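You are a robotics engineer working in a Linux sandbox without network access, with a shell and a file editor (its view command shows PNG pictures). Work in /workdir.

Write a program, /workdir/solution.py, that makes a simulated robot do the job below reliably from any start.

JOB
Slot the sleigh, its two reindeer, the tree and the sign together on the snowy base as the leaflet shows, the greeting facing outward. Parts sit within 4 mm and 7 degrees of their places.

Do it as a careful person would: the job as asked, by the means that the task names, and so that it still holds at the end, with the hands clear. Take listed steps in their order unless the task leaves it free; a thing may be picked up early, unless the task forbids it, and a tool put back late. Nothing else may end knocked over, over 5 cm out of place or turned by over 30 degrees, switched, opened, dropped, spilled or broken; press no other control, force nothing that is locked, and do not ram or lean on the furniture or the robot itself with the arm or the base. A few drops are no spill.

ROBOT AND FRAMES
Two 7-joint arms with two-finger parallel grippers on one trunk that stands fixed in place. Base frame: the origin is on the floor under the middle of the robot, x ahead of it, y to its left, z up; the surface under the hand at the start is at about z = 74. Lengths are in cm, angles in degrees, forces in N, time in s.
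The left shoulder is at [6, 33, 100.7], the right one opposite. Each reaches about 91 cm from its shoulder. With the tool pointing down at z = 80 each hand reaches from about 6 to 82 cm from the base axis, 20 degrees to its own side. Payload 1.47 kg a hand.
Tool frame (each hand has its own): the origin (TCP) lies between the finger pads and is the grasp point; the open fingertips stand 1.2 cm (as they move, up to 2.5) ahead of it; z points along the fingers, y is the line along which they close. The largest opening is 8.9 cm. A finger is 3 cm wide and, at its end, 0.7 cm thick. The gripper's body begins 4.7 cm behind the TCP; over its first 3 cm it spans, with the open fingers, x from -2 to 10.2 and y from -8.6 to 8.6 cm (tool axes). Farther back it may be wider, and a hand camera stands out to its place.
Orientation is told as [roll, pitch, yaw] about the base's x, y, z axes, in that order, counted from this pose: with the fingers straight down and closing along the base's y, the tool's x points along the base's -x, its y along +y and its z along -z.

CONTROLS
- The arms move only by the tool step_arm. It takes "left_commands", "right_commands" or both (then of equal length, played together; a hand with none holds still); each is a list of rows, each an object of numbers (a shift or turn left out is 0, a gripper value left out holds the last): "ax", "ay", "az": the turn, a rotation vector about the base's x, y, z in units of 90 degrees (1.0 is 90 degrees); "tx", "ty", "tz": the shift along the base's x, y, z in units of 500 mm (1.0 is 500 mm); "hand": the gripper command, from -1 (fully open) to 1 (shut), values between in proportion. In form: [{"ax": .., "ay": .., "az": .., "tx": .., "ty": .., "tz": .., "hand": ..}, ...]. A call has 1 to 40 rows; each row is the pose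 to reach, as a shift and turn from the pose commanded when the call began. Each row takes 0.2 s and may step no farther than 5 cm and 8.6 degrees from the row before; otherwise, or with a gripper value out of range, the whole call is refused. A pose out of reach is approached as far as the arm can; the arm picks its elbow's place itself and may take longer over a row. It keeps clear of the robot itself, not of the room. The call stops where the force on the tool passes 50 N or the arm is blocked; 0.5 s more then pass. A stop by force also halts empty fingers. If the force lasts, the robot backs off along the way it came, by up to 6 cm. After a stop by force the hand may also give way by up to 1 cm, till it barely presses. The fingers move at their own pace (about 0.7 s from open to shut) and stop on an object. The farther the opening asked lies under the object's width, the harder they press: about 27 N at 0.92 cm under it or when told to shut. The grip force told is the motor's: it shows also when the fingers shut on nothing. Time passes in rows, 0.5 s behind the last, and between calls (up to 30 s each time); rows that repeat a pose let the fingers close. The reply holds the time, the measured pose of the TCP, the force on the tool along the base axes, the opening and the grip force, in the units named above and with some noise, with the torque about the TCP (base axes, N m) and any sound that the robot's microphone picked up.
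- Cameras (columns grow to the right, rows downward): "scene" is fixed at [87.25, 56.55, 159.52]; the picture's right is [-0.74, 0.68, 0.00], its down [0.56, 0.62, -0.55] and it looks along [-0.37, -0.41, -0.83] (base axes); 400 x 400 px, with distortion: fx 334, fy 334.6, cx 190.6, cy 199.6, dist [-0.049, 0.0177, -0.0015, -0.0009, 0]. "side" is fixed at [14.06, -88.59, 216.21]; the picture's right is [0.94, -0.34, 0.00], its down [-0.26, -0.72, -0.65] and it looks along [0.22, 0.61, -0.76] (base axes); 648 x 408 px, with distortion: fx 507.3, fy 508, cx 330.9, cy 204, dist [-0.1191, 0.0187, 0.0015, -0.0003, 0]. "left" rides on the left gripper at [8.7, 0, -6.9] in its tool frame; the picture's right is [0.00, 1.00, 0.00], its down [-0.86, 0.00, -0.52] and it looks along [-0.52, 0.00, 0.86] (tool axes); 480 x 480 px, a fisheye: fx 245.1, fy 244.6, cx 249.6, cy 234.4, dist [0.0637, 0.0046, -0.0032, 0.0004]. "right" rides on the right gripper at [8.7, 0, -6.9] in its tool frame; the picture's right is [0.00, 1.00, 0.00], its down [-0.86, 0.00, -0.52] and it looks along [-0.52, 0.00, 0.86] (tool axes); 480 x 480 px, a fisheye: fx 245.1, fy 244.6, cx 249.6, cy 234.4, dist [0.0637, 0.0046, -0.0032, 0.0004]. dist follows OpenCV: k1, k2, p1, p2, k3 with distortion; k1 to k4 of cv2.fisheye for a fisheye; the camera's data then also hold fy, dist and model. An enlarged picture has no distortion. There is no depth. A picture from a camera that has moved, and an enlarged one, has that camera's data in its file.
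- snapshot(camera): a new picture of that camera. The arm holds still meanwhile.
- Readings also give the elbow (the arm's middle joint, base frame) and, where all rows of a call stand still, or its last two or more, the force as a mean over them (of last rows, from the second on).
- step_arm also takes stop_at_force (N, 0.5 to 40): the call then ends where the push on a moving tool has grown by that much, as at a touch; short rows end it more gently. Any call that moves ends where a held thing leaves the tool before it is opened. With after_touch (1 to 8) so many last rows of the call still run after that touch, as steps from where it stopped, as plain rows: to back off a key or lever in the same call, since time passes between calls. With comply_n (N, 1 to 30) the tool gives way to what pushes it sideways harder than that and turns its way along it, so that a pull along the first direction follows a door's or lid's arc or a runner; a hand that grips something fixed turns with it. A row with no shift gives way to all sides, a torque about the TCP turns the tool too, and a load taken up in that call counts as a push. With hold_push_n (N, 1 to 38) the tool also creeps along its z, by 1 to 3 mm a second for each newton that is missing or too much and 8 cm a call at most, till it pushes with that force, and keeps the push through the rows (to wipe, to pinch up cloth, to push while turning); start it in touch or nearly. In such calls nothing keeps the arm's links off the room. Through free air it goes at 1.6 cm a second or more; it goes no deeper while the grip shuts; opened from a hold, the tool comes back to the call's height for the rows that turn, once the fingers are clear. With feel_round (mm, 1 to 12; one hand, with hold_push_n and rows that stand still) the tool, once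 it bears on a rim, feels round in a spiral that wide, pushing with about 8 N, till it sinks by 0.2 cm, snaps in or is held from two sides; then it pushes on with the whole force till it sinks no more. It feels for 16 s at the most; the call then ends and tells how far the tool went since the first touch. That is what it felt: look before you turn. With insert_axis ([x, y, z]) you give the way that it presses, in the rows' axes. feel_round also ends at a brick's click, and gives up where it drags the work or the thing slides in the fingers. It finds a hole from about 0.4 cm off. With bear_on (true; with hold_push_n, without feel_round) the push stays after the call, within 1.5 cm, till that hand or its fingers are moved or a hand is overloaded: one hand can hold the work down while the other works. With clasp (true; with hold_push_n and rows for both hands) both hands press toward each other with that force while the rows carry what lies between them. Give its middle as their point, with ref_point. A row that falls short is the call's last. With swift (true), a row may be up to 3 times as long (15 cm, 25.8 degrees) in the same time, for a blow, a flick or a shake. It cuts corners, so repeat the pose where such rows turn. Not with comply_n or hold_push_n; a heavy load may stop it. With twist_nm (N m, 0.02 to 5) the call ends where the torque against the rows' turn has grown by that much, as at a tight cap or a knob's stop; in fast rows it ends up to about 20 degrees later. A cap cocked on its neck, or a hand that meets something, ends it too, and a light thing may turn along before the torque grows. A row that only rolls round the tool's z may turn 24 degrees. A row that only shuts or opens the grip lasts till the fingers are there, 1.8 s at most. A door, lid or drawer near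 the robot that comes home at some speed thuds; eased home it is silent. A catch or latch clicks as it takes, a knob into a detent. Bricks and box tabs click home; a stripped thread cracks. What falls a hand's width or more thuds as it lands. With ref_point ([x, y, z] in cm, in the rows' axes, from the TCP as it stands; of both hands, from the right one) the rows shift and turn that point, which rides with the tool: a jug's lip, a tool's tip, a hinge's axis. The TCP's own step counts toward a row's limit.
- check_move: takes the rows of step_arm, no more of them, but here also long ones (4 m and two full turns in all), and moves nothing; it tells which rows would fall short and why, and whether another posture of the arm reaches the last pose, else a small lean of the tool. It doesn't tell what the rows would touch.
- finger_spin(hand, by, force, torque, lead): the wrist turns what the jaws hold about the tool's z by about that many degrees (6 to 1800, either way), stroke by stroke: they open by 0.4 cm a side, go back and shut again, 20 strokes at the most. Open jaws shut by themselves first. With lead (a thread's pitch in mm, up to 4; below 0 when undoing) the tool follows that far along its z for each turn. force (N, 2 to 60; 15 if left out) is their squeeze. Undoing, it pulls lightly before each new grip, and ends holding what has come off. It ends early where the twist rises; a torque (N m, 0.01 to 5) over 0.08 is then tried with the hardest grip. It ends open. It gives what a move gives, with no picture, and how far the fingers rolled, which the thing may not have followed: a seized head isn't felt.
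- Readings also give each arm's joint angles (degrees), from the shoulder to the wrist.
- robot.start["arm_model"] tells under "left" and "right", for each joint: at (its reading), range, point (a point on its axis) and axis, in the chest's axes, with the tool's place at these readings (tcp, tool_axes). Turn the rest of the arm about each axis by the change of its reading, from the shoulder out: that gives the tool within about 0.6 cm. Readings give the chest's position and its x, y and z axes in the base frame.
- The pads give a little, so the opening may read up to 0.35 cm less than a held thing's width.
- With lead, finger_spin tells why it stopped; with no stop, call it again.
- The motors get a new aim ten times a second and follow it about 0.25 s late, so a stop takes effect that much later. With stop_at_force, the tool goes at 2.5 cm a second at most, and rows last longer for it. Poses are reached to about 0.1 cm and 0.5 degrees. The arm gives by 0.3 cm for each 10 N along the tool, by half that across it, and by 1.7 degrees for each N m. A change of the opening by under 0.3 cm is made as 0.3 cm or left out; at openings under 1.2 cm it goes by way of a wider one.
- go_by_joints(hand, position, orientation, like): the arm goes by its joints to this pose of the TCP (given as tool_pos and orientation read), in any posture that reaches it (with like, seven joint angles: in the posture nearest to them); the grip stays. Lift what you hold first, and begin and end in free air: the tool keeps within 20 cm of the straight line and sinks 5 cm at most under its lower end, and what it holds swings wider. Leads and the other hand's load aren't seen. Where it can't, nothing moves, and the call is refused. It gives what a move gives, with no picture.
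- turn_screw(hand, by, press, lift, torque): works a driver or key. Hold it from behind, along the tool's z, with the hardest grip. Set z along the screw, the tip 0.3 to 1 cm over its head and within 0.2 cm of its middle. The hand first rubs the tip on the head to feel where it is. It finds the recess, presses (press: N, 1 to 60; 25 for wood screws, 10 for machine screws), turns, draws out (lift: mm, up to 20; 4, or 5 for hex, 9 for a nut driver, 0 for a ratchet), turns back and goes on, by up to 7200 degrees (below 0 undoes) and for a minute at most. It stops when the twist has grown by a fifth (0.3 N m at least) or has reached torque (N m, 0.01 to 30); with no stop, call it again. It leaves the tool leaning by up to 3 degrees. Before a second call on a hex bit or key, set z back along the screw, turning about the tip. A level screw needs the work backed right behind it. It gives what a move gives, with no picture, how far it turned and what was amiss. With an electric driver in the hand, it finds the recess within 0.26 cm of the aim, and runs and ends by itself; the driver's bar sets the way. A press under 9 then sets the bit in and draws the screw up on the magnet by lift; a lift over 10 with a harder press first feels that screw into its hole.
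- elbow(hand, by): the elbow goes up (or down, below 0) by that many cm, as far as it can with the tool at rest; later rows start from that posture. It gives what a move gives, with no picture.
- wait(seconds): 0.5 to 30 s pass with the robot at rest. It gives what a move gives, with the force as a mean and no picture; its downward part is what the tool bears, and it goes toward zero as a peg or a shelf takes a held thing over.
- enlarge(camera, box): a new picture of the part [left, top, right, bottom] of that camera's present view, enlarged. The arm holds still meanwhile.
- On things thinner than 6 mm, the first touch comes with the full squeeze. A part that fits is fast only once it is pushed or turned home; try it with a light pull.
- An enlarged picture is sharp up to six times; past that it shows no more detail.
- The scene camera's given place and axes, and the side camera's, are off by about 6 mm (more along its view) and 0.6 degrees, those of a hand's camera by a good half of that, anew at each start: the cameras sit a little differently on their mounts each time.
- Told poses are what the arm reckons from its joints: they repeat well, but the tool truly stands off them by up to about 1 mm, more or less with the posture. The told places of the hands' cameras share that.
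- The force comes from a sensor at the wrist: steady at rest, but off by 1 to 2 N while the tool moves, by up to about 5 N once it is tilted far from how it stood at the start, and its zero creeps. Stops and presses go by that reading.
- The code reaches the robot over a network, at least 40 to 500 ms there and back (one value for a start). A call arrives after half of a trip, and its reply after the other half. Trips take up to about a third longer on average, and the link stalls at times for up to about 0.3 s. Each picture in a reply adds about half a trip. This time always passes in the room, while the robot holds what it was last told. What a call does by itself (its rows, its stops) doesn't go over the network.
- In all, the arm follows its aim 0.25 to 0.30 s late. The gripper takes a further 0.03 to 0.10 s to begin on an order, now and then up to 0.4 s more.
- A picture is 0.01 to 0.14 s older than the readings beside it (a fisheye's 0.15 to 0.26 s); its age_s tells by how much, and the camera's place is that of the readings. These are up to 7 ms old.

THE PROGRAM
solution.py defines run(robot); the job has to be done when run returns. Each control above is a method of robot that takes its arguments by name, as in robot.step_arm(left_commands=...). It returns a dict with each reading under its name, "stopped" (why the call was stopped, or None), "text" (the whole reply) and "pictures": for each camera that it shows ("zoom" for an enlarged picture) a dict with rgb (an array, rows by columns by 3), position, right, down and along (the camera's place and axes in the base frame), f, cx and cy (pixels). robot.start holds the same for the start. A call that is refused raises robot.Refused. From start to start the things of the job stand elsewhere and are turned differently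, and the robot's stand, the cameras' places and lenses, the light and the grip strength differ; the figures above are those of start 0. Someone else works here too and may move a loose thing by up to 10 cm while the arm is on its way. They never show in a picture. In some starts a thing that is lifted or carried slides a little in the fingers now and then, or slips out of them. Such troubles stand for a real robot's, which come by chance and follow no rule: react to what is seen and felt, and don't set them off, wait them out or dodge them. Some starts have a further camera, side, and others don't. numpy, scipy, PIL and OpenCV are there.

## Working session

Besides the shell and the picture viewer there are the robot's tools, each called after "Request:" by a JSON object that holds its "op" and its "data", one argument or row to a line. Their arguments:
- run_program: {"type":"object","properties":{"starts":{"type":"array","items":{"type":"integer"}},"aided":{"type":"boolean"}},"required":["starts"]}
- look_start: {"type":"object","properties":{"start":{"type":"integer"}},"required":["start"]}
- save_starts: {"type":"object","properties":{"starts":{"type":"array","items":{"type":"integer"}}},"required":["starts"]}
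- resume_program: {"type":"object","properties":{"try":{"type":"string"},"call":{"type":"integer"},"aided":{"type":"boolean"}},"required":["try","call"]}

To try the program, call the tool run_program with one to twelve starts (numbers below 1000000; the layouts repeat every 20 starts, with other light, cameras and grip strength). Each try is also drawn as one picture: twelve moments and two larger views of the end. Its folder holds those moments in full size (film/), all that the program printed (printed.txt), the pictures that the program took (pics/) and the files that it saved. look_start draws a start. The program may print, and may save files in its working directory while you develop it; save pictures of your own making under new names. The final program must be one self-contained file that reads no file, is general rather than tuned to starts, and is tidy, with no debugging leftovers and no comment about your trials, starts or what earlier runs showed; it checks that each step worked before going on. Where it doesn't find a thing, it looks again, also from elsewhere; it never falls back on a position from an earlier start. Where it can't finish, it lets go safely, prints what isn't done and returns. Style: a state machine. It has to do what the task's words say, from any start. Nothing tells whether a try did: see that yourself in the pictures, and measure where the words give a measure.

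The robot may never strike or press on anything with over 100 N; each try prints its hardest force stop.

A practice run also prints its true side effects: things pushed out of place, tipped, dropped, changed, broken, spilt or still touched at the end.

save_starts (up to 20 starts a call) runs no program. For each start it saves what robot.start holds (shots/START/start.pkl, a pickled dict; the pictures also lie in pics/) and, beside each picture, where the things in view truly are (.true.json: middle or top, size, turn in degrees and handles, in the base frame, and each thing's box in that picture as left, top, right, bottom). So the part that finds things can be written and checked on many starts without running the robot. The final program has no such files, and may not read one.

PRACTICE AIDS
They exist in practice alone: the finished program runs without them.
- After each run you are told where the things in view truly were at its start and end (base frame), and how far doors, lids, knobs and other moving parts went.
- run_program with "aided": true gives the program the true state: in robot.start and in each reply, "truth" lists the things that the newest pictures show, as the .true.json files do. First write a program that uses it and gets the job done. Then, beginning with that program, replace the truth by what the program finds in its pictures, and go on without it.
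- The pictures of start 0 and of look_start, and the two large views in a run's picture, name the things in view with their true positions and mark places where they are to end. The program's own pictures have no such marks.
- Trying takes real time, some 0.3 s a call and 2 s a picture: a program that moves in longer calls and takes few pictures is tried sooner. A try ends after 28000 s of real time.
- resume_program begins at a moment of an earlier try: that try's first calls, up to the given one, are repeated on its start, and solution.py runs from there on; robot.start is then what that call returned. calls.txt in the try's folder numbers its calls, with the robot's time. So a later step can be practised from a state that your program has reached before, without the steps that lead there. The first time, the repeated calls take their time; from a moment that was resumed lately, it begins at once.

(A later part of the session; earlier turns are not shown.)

View /workdir/tmp/s.png

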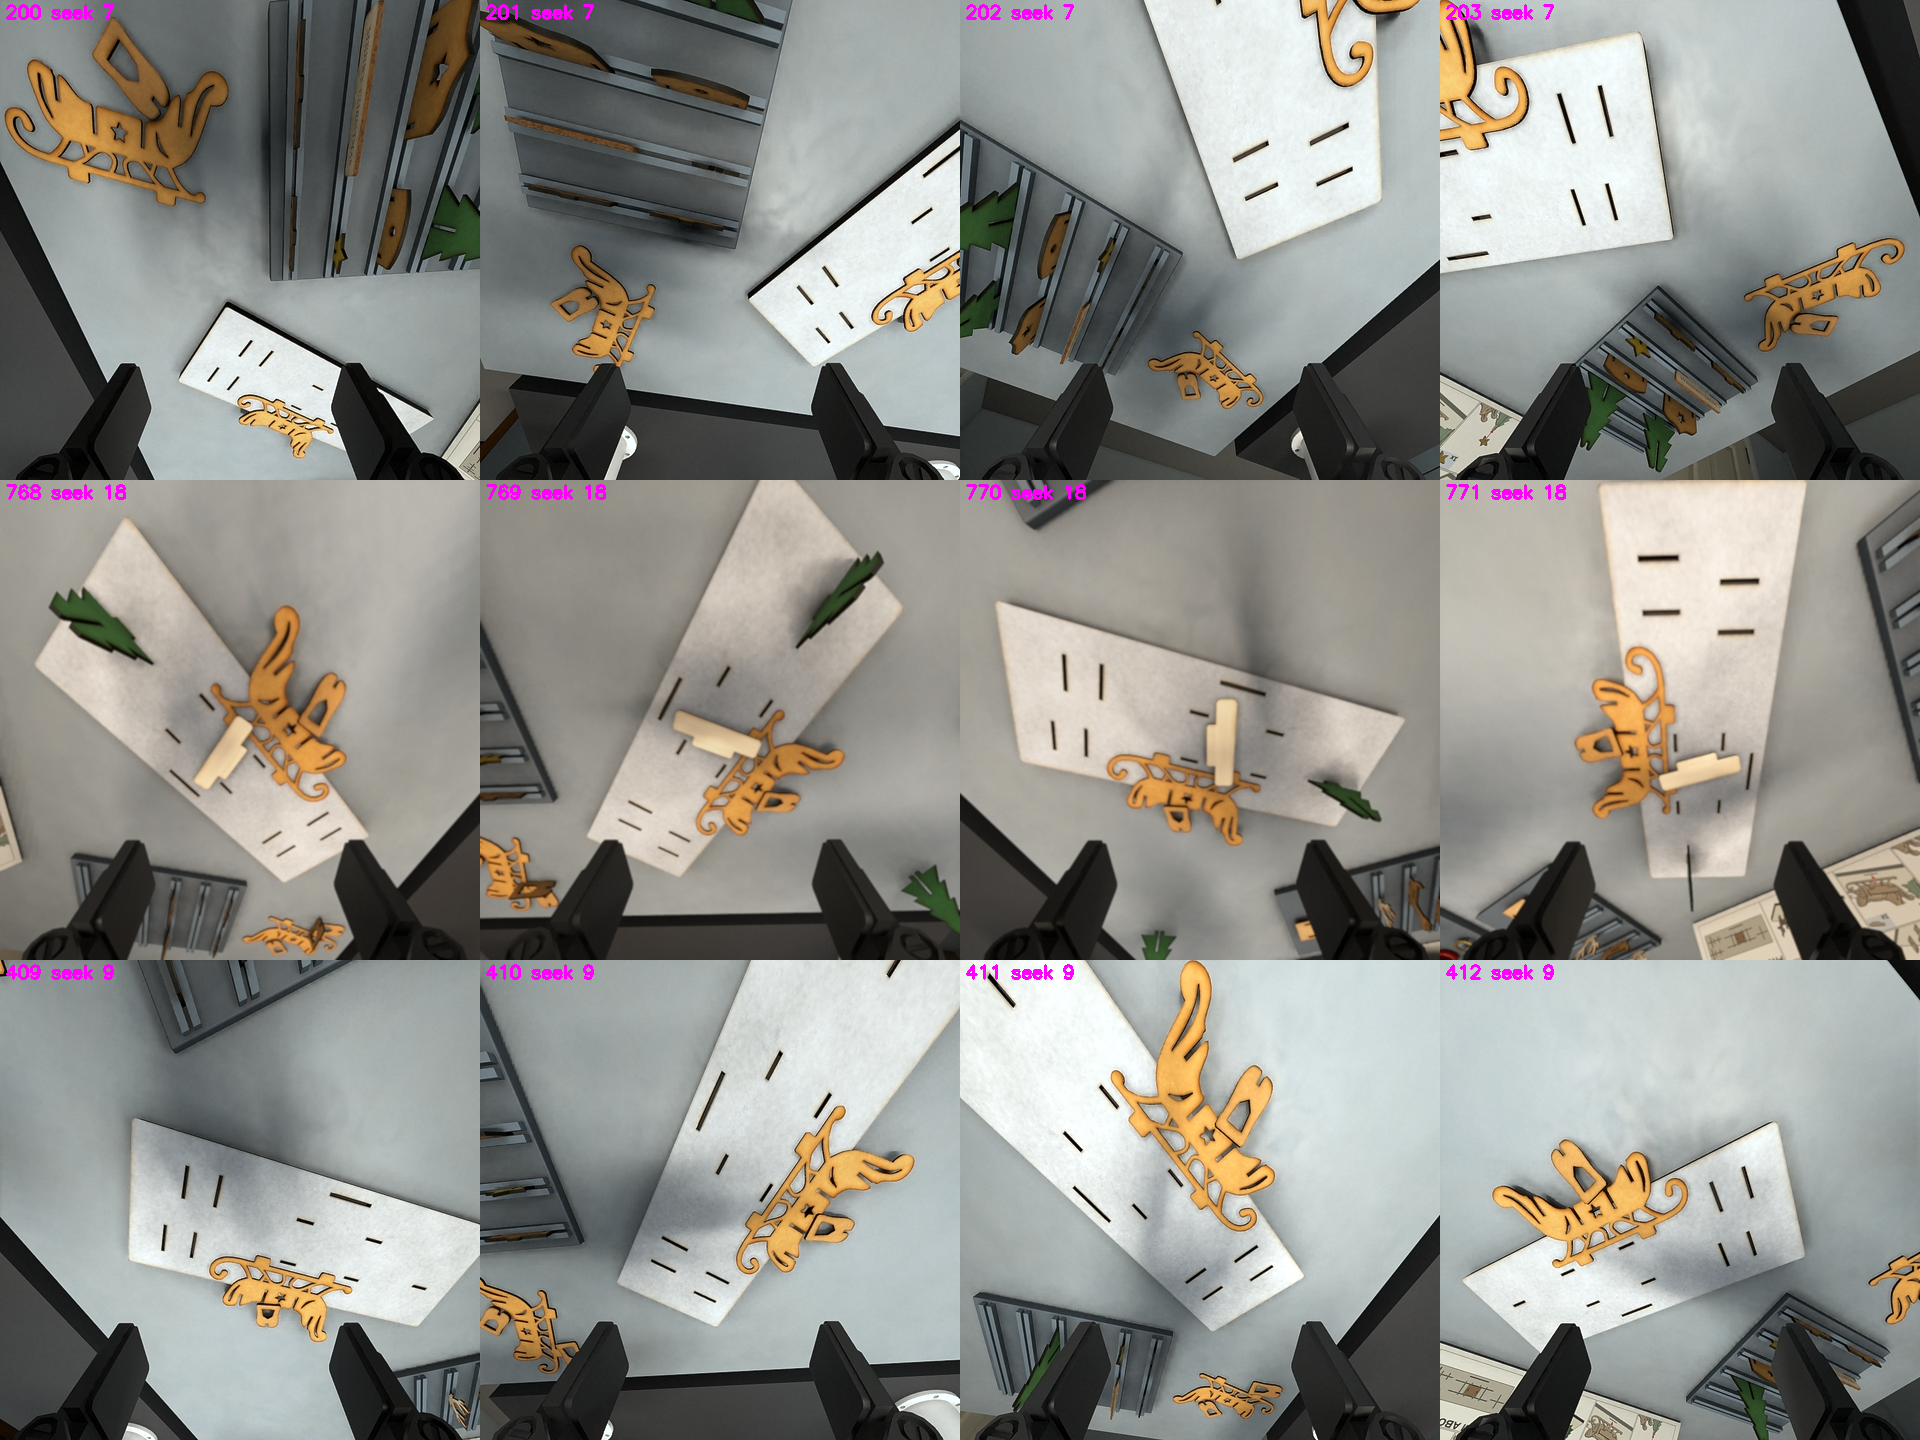

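```bash
cd /workdir/dev; L=../runs/017_start34/log.txt; sed -n 3370,3436p $L | grep -v "fit locate" | cut -c1-200
```

```text
4794.8    cpu 4 s
4794.8    TRUE leg [-0.6 39.9 28.5] [25.7, 26.4, 74.3] 91.0 6 [74.0, 74.6] model 73.9 77.0
4794.8    found [ 27.46 -22.56  75.46] slope 89 up [-0.83  0.55 -0.01] on None
4794.8 CHOOSE ('leg', 10) #1681
4794.8    plan left w 0.30 relay at [1.65 0.   1.66] z [-0.98 -0.    0.17] y [ 0. -1.  0.] tilt 9
4794.8 APPROACH ('leg', 10) #1681
4806.0    right 27  [ 34.22 -42.05  98.81] tilt 0 j [-16 -36  -1 145  -1  71  11] r9 w 8.86 F [-0.7 -0.1  1. ]  
4809.3    right 12  [ 33.99 -50.02 100.97] tilt 0 j [-34 -29   2 137   1  72  58] r58 w 8.86 F [-0.7 -0.4  1. ]  
4814.8    left 23  [ 30.96 -19.43  90.12] tilt 9 j [ 34  37  39  84 -17  75  40] r28 w 1.33 F [-0.1  3.7 -0.8]  
4814.8    TRUE leg [-0.6 39.9 28.5] [25.7, 26.4, 74.3] 91.0 6 [74.0, 74.6] model 73.9 77.0
4814.8 GRIP ('leg', 10) #1684
4817.5    left 9  [ 28.46 -23.2   80.72] tilt 9 j [ 42  48  35  81 -21  66  45] r31 w 1.33 F [ 0.4  3.5 -0.8]  
4821.1    left 14 {'stop_at_force': 5} [ 28.46 -23.17  77.09] tilt 9 j [ 41  51  35  82 -23  62  46] r31 w 1.33 F [ 0.2  3.4 -0.9]  
4822.4    left 1  [ 28.46 -23.17  77.1 ] tilt 9 j [ 41  51  35  82 -23  62  46] r31 w 0.32 F [ 0.3  3.5 -1.1]  
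4824.3    left 5  [ 28.49 -23.14  78.64] tilt 9 j [ 41  50  35  82 -23  64  45] r31 w 0.32 F [-0.3  3.5 -1.1]  
4824.3 CARRY ('leg', 10) #1688
4824.3    TRUE leg [-2.  39.7 28.7] [25.7, 26.4, 74.3] 91.0 6 [74.0, 74.6] model 75.5 78.5
4824.3 MEET ('leg', 10) #1688
4826.9    left 9  [ 28.48 -23.17  90.48] tilt 9 j [ 41  42  38  75 -18  78  44] r33 w 0.32 F [ 0.3  3.9 -1.3]  
4826.9    fit fit_load [514] leg x [ 0.14 -0.01  0.03 -0.05 -0.24 -0.08] sp [0.53 0.22 0.46 3.33 8.71 4.38] share 0.43 21 sup [0.27 0.45 0.08 0.18 0.14 0.45]
4826.9    fit fit_load [514] leg x [ 0.01  0.    0.01 -0.44 -0.14  0.04] sp [0.29 0.12 0.3  2.68 4.99 2.39] share 0.50 22 sup [0.35 0.52 0.12 0.28 0.21 0.51]
4826.9    fit fit_load [514] leg x [ 0.12 -0.01  0.02  0.   -0.16 -0.09] sp [0.53 0.22 0.46 3.23 8.72 4.38] share 0.45 20 sup [0.27 0.47 0.08 0.24 0.17 0.47]
4826.9    fit fit_load [514] leg x [ 0.02  0.    0.01 -0.34 -0.13  0.03] sp [0.29 0.12 0.3  2.68 4.99 2.39] share 0.45 22 sup [0.27 0.48 0.07 0.18 0.13 0.48]
4833.7    left 26  [41.99 14.71 92.54] tilt 50 j [ -6 -10  10 144  63  62  53] r53 w 0.32 F [-0.3  3.5 -1.8]  
4840.3    right 27  [ 40.84  -7.35 102.57] tilt 42 j [ 22 -20  -2 137  49  57 -70] r-69 w 2.12 F [-1.  -0.4  0.7]  
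4842.3    right 6  [ 42.02  -0.07 102.88] tilt 49 j [  29  -13   -1  133   61   51 -100] r-96 w 2.12 F [-1.  -0.3  1.1]  
4842.3    TRUE leg [ -4.8  16.4 -21.8] [25.7, 26.4, 74.3] 91.0 6 [74.0, 74.6] model 89.2 94.6
4842.3 HAND_OVER ('leg', 10) #1693
4843.8    right 3  [ 41.94  -0.08 102.91] tilt 49 j [ 29 -13  -1 133  61  51 -99] r-96 w 2.12 F [-0.9 -0.4  1.1]  
4843.8    fit fit_load [515, 516] leg x [ 0.16 -0.01  0.01  0.16  1.49 -0.28] sp [0.65 0.03 0.43 1.45 8.42 0.36] share 0.94 51 sup [0.52 0.94 0.58 0.87 0.63 0.96]
4843.8    fit fit_load [515, 516] leg x [ 0.03  0.   -0.01  0.    0.24  0.02] sp [0.29 0.02 0.28 1.28 4.86 0.33] share 0.96 49 sup [0.98 0.95 0.85 0.88 0.93 0.97]
4843.8    fit fit_load [515, 516] leg x [ 0.16 -0.01  0.01  0.16  1.49 -0.28] sp [0.65 0.03 0.43 1.45 8.42 0.36] share 0.94 51 sup [0.52 0.94 0.58 0.87 0.63 0.96]
4843.8    fit fit_load [515, 516] leg x [ 0.03  0.   -0.01  0.    0.24  0.02] sp [0.29 0.02 0.28 1.28 4.86 0.33] share 0.96 49 sup [0.98 0.95 0.85 0.88 0.93 0.97]
4843.8    TRUE leg [ -4.8  16.4 -21.8] [25.7, 26.4, 74.3] 91.0 6 [74.0, 74.6] model 89.2 94.6
4843.8 BACK_AWAY ('leg', 10) #1696
4845.9    right 1  [ 41.94  -0.08 102.9 ] tilt 49 j [ 29 -13  -1 133  61  51 -99] r-96 w 2.12 F [-1.  -0.4  0.9]  
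4847.4    right 3  [ 41.93  -1.67 104.19] tilt 49 j [ 28 -15  -2 133  58  53 -98] r-95 w 2.12 F [-0.9 -0.1  0.6]  
4847.4 MEET ('leg', 10) #1698
4853.7    right 27  [ 35.08 -43.21 101.44] tilt 6 j [-25 -31   1 137   7  77  39] r39 w 2.12 F [-0.6 -0.5  0.9]  
4855.8    right 6  [ 34.03 -50.   100.98] tilt 0 j [-34 -29   2 137   1  72  58] r58 w 2.12 F [-1.  -0.4  1.2]  
4857.4    left 3  [41.95 14.77 91.52] tilt 50 j [ -6  -9  10 145  63  61  52] r51 w 0.32 F [-0.3  3.8 -1.7]  
4857.4    fit fit_load [517] leg x [-0.09 -0.02 -0.06  0.25  0.71 -0.21] sp [0.54 0.22 0.46 3.35 8.65 4.22] share 1.00 12 sup [1. 1. 1. 1. 1. 1.]
4857.4    fit fit_load [517] leg x [-0.   -0.   -0.01  0.12  0.09  0.05] sp [0.29 0.12 0.3  2.67 4.98 2.35] share 1.00 12 sup [1. 1. 1. 1. 1. 1.]
4857.4    fit fit_load [517] leg x [-0.09 -0.02 -0.06  0.25  0.71 -0.21] sp [0.54 0.22 0.46 3.35 8.65 4.22] share 1.00 12 sup [1. 1. 1. 1. 1. 1.]
4857.4    fit fit_load [517] leg x [-0.   -0.   -0.01  0.12  0.09  0.05] sp [0.29 0.12 0.3  2.67 4.98 2.35] share 1.00 12 sup [1. 1. 1. 1. 1. 1.]
4859.4    left 3  [41.95 14.77 92.52] tilt 50 j [ -6 -10  10 145  63  62  53] r53 w 0.32 F [-0.5  3.8 -2.1]  
4865.8    right 27  [ 40.95  -7.04 102.64] tilt 42 j [ 24 -20  -4 137  48  57 -70] r-69 w 2.12 F [-0.9 -0.7  0.5]  
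4867.8    right 6  [ 42.03  -0.1  102.9 ] tilt 49 j [ 31 -13  -3 133  60  50 -99] r-96 w 2.12 F [-0.8 -0.7  0.8]  
4867.8    TRUE leg [ -4.8  16.3 -21.7] [25.7, 26.4, 74.3] 91.0 6 [74.0, 74.6] model 89.2 94.6
4867.8 HAND_OVER ('leg', 10) #1705
4869.3    right 3  [ 41.9   -0.09 102.9 ] tilt 49 j [ 31 -13  -3 133  60  50 -99] r-96 w 2.12 F [-0.8 -0.5  0.6]  
4869.3    fit fit_load [518, 519] leg x [ 0.17 -0.01 -0.   -0.01  1.22 -0.11] sp [0.65 0.03 0.42 1.45 8.39 0.36] share 0.92 52 sup [0.69 0.93 0.71 0.87 0.71 0.94]
4869.3    fit fit_load [518, 519] leg x [0.02 0.   0.   0.05 0.32 0.01] sp [0.29 0.02 0.28 1.35 4.88 0.34] share 0.94 49 sup [0.56 0.94 0.62 0.87 0.62 0.95]
4869.3    fit fit_load [518, 519] leg x [ 0.17 -0.01 -0.   -0.01  1.22 -0.11] sp [0.65 0.03 0.42 1.45 8.39 0.36] share 0.92 52 sup [0.69 0.93 0.71 0.87 0.71 0.94]
4869.3    fit fit_load [518, 519] leg x [0.02 0.   0.   0.05 0.32 0.01] sp [0.29 0.02 0.28 1.35 4.88 0.34] share 0.94 49 sup [0.56 0.94 0.62 0.87 0.62 0.95]
4869.3    TRUE leg [ -4.8  16.3 -21.7] [25.7, 26.4, 74.3] 91.0 6 [74.0, 74.6] model 89.2 94.6
4869.3 BACK_AWAY ('leg', 10) #1708
4871.4    right 1  [ 41.9   -0.09 102.9 ] tilt 49 j [ 31 -13  -3 133  60  50 -99] r-96 w 2.12 F [-0.7 -0.5  1.1]  
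4872.9    right 3  [ 41.84  -1.56 104.26] tilt 49 j [ 30 -16  -4 134  58  52 -98] r-95 w 2.12 F [-0.8 -0.4  0.9]  
4872.9 PUT_DOWN ('leg', 10) #1710
4879.3    right 27  [ 35.08 -43.24 101.45] tilt 7 j [-25 -31   1 137   7  77  39] r39 w 2.12 F [-0.3 -0.3  1. ]  
4881.3    right 6  [ 34.   -49.97 101.01] tilt 0 j [-34 -29   2 137   1  72  57] r58 w 2.12 F [-0.9 -0.2  1.2]  
4885.6    left 17  [28.99 26.73 81.06] tilt 0 j [-12 -35  35 173  31  41  84] r104 w 0.32 F [ 0.5  3.6 -1.3]  
4889.1    left 15 {'stop_at_force': 3} [28.94 26.72 77.4 ] tilt 0 j [-13 -23  39 174  32  28  84] r104 w 0.29 F [ 0.2  3.7 -1.4]  ['stopped in row 13 (left hand): FORCE; the commanded pose now lies on
4890.3    left 1  [28.97 26.72 77.43] tilt 0 j [-13 -23  39 174  32  28  84] r103 w 1.3 F [ 0.3  3.6 -1.4]  
4893.8    left 13  [22.   26.82 89.93] tilt 0 j [ -4 -74  24 173  23  80  88] r110 w 1.3 F [ 0.3  3.5 -1.4]  
4893.8 CHOOSE ('leg', 10) #1716
```

```bash
cd /workdir/dev; L=../runs/017_start10/log.txt; grep -n "TROUBLE" -B3 -A75 $L | grep -v "fit locate" | cut -c1-200 | head -72
```

```text
196- 223.9    left 5  [48.73 43.46 80.36] tilt 0 j [-12  10  -1 135   1  35  55] r55 w 0.29 F [-0.5 -0.4  0.7]  
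197- 223.9 CARRY ('bearer', 3) #96
198- 227.6    left 29  [50.19 30.75 90.88] tilt 0 j [ -3  -1   6 128   0  53  22] r22 w 0.0 F [-0.7  0.   0.4]  ['heard: thud, thud', 'stopped in row 15 (left hand): the held thing left the tool; the 
199: 227.6 TROUBLE the bearer slipped out
200- 227.6 CHOOSE ('bearer', 3) #97
201- 227.6 SEEK ('bearer', 3) #97
202- 231.3    right 14  [ 34.   -50.04 100.97] tilt 0 j [-20 -29 -10 137  -5  73  63] r58 w 8.89 F [-0.1 -0.1  0.2]  
203- 235.6    left 17  [49.91 31.48 93.21] tilt 0 j [ -5  -3   7 127   0  57 109] r109 w 8.89 F [-0.5  0.1  0.4]  
204- 240.0    left 15  [50.86 31.13 93.23] tilt 0 j [ -3  -2   5 125   0  57  35] r34 w 8.89 F [-0.4  0.   0.3]  
205- 244.2    left 14  [50.75 30.29 93.21] tilt 0 j [ -1  -2   5 125   0  57 -34] r-34 w 8.89 F [-0.7 -0.2  0.5]  
206- 248.8    left 15  [49.87 30.02 93.2 ] tilt 0 j [   1   -3    3  127    0   57 -109] r-109 w 8.89 F [-0.8 -0.1  0.7]  
207- 248.8    fit refit [38, 39, 40, 41] left rack x [ 0.04 -0.05 -0.03  0.03] sp [0.01 0.01 0.01 0.02] share 0.97 2840 sup [0.96 0.97 0.98 0.98]
212- 248.8    TRUE bearer [-0.1 -0.  -0. ] [47.8, 34.1, 74.1] -170.0 180 [74.0, 74.3] model 74.0 74.3
213- 248.8    found [47.71 34.09 74.15] slope 0 up [-0.17  0.99 -0.  ] on None
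214- 248.8 CHOOSE ('bearer', 3) #106
215- 248.8    plan left w 6.60 relay at [0.   1.75 1.  ] z [ 0. -1.  0.] y [-1.  0.  0.] tilt 0
216- 248.8 APPROACH ('bearer', 3) #106
217- 259.4    left 26  [45.05 32.33 90.74] tilt 0 j [ -9 -11   9 139   2  52  42] r43 w 7.56 F [-0.5 -0.3  0.5]  
218- 262.4    left 11  [43.29 33.11 89.89] tilt 0 j [-15 -14  14 143   4  50  96] r99 w 7.56 F [-0.6 -0.3  0.6]  
219- 262.4    TRUE bearer [-0.1 -0.  -0. ] [47.8, 34.1, 74.1] -170.0 180 [74.0, 74.3] model 74.0 74.3
220- 262.4 GRIP ('bearer', 3) #108
221- 264.9    left 8  [47.77 33.97 82.79] tilt 0 j [-15   3  14 139  -1  38  99] r98 w 7.56 F [-0.9  0.1  0.9]  
222- 270.2    left 22 {'stop_at_force': 5} [47.69 33.91 75.9 ] tilt 0 j [-14  14  12 140  -6  26 103] r98 w 7.56 F [-0.6  0.1  0.5]  
223- 272.0    left 1  [47.75 33.91 76.  ] tilt 0 j [-14  14  12 140  -6  26 103] r98 w 6.59 F [-0.7  0.   3.8]  
224- 273.9    left 5  [47.81 33.9  77.43] tilt 0 j [-14  12  12 140  -5  29 102] r98 w 6.59 F [-0.8 -0.5  0.7]  
225- 273.9 CARRY ('bearer', 3) #112
226- 273.9    TRUE bearer [-0.  -1.5  0. ] [47.8, 34.1, 74.1] -170.0 180 [74.0, 74.3] model 75.4 75.7
227- 273.9 MEET ('bearer', 3) #112
228- 276.6    left 9  [47.82 33.88 89.83] tilt 0 j [-14  -5  13 134   1  50  98] r98 w 6.59 F [-0.9 -0.4  0.6]  
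229- 276.6    fit fit_load [42] bearer x [-0.15 -0.01  0.15  0.41  1.44  0.19] sp [0.07 0.02 0.07 0.96 1.07 0.93] share 0.95 208 sup [0.99 0.88 0.97 0.94 0.99 0.97]
230- 276.6    fit fit_load [42] bearer x [-0.01 -0.    0.01  0.05 -0.05  0.04] sp [0.06 0.02 0.06 0.93 1.04 0.88] share 0.95 208 sup [0.99 0.88 0.97 0.94 0.99 0.97]
231- 283.9    left 29  [49.64 29.89 92.24] tilt 36 j [-13   3   1 126  40  67 -91] r-87 w 6.59 F [-0.4 -0.2  0.6]  
232- 286.1    left 7  [49.98 29.05 92.48] tilt 44 j [ -15    6    1  124   46   71 -128] r-123 w 6.59 F [-0.6 -0.2  0.6]  
233- 291.5    right 22  [ 50.04  16.86 102.03] tilt 44 j [25 19 19 98 42 40 13] r22 w 2.09 F [-0.1 -0.3  0.5]  
234- 291.5    TRUE bearer [-2.2  2.5 -6.7] [47.8, 34.1, 88.0] -170.0 180 [87.8, 88.1] model 90.1 92.0
235- 291.5 HAND_OVER ('bearer', 3) #117
236- 292.9    right 3  [ 50.04  16.89 102.04] tilt 44 j [25 19 19 98 42 40 13] r22 w 2.09 F [-0.2  0.1  0.5]  
237- 292.9    fit fit_load [43, 44] bearer x [ 0.16  0.   -0.15 -0.41 -0.22 -0.48] sp [0.02 0.02 0.01 0.23 0.75 0.43] share 1.00 302 sup [0.99 1.   1.   0.99 1.   0.99]
238- 292.9    fit fit_load [43, 44] bearer x [-0.   -0.    0.   -0.01  0.01 -0.01] sp [0.02 0.02 0.01 0.23 0.74 0.43] share 1.00 302 sup [0.99 1.   1.   0.99 1.   0.99]
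239- 296.1    right 6  [50.05 21.06 97.99] tilt 44 j [29 27 20 94 41 35 14] r24 w 2.09 F [-0.4  0.2  0.5]  
240- 296.1    fit fit_load [45, 46] bearer x [ 0.04  0.   -0.03 -0.1  -0.04 -0.04] sp [0.02 0.02 0.01 0.18 0.71 0.42] share 1.00 295 sup [0.99 1.   1.   1.   1.   0.99]
241- 296.1    fit fit_load [45, 46] bearer x [ 0.    0.   -0.   -0.   -0.   -0.01] sp [0.02 0.02 0.01 0.18 0.71 0.41] share 1.00 295 sup [0.99 1.   1.   1.   1.   0.99]
242- 301.4    right 17 {'stop_at_force': 4} [50.   25.91 93.05] tilt 44 j [34 38 19 86 38 30 16] r27 w 2.09 F [ 0.1 -0.1  0.6]  
243- 302.9    right 1  [50.   25.93 93.05] tilt 44 j [34 38 19 86 38 30 16] r27 w 0.32 F [-0.4  0.5  0.4]  
244- 304.2    left 1  [49.98 29.04 92.48] tilt 44 j [ -15    6    1  124   46   71 -128] r-123 w 7.6 F [-0.6  0.1  0.7]  
245- 307.2    left 11  [ 49.97  37.4  101.09] tilt 44 j [ -22    5   -5  110   39   89 -126] r-119 w 7.6 F [-0.7 -0.4  0.4]  
246- 313.6    left 27  [ 36.22  48.22 100.99] tilt 6 j [-40 -25   8 133   9  75  30] r33 w 7.6 F [-0.5 -0.4  0.7]  
247- 315.6    left 6  [ 34.    50.04 101.01] tilt 0 j [-47 -30  13 137   7  73  52] r58 w 7.6 F [-0.4 -0.2  0.8]  
248- 315.6    TRUE bearer [ 0. -0. -0.] [50.0, 27.6, 91.3] 0.0 135 [90.4, 92.2] model 90.4 92.3
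249- 315.6 CARRY ('bearer', 3) #129
250- 319.3    right 14  [52.4  11.23 91.23] tilt 0 j [ 52  37 -13  74   9  69  96] r100 w 0.29 F [-0.8 -0.1  0.3]  
251- 322.7    left 12  [ 60.69  34.01 104.76] tilt 34 j [-30  31  25  68  18  99  64] r74 w 7.6 F [-0.4 -0.6  0.7]  
252- 322.7    fit refit [47] base x [-0.05 -0.02 -0.02 -0.16] sp [0.   0.   0.01 0.03] share 0.97 1232 sup [0.96 0.97 0.98 0.99]
253- 322.7    fit side_view [48] base x [-0.08 -0.11 -0.08 -0.06  0.05  0.13] sp [0.04 0.04 0.03 0.05 0.04 0.05] share 0.98 1214 sup [0.98 0.97 0.97 0.97 0.98 0.99]
254- 322.7    fit fit_slip [48] bearer x [-0.08  0.03  0.19] sp [0.01 0.01 0.28] share 0.97 156 sup [1.   0.95 0.97]
255- 322.7    TRUE bearer [ 0. -0. -0.] [52.4, 11.2, 88.8] -57.0 90 [87.6, 90.0] model 87.7 90.0
256- 322.7 AIM ('bearer', 3) #133
257- 326.1    right 6  [52.42 11.26 85.29] tilt 0 j [ 53  41 -14  79  11  62  94] r100 w 0.29 F [-0.3  0.   0.2] err [ 0.1 -0.2 40.2] [-0.1  0.2  0.3] 
258- 326.1    fit refit [49] base x [ 0.01 -0.    0.05 -0.02] sp [0.   0.   0.01 0.03] share 0.97 1086 sup [0.95 0.97 0.97 0.98]
259- 326.1    fit side_view [50] base x [-0.07 -0.1  -0.11 -0.1   0.03  0.18] sp [0.03 0.03 0.03 0.04 0.04 0.04] share 0.98 1097 sup [0.98 0.96 0.98 0.97 0.98 0.99]
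260- 326.1    fit fit_slip [50] bearer x [-0.04  0.05  0.34] sp [0.01 0.01 0.25] share 0.99 129 sup [0.98 1.   1.  ]
261- 326.1    fit aim [49] bearer x [-0.03  0.03  0.28] sp [0.01 0.28 0.16] share 0.83 46 sup [0.87 0.82 0.93]
262- 326.1    fit aim [49, 50] wall x [-0.02  0.04] sp [0.   0.03] share 0.96 1693 sup [0.94 0.99]
263- 326.1    fit aim [49, 50] wall x [ 0.01 -0.  ] sp [0.   0.03] share 0.98 1883 sup [0.97 0.96]
264- 326.1    TRUE bearer [-0.   0.  -0.1] [52.4, 11.3, 82.8] -57.0 90 [81.7, 84.0] model 81.7 84.0
265- 326.1 INSERT ('bearer', 3) #136
266- 333.1    right 22 {'stop_at_force': 6} [52.46 11.3  81.35] tilt 0 j [ 53  44 -13  81  12  57  94] r100 w 0.29 F [-0.8 -0.3  0.1] err [0.  0.2 0.3] [-0.1  0.2  0.1] 
267- 333.1 GAUGE ('bearer', 3) #137
268- 333.1    fit side_view [51] base x [-0.05  0.06 -0.08  0.11  0.05 -0.01] sp [0.03 0.04 0.03 0.05 0.04 0.04] share 0.94 1014 sup [0.96 0.92 0.96 0.93 0.96 0.96]
269- 333.1    fit fit_slip [51] bearer x [-0.03  0.01  0.38] sp [0.02 0.04 0.84] share 0.93 42 sup [0.96 0.89 0.93]
270- 333.1    TRUE bearer [-0.  -0.  -0.1] [52.4, 11.3, 78.9] -57.0 90 [77.8, 80.1] model 77.8 80.1
271- 333.1 RELEASE ('bearer', 3) #138
```

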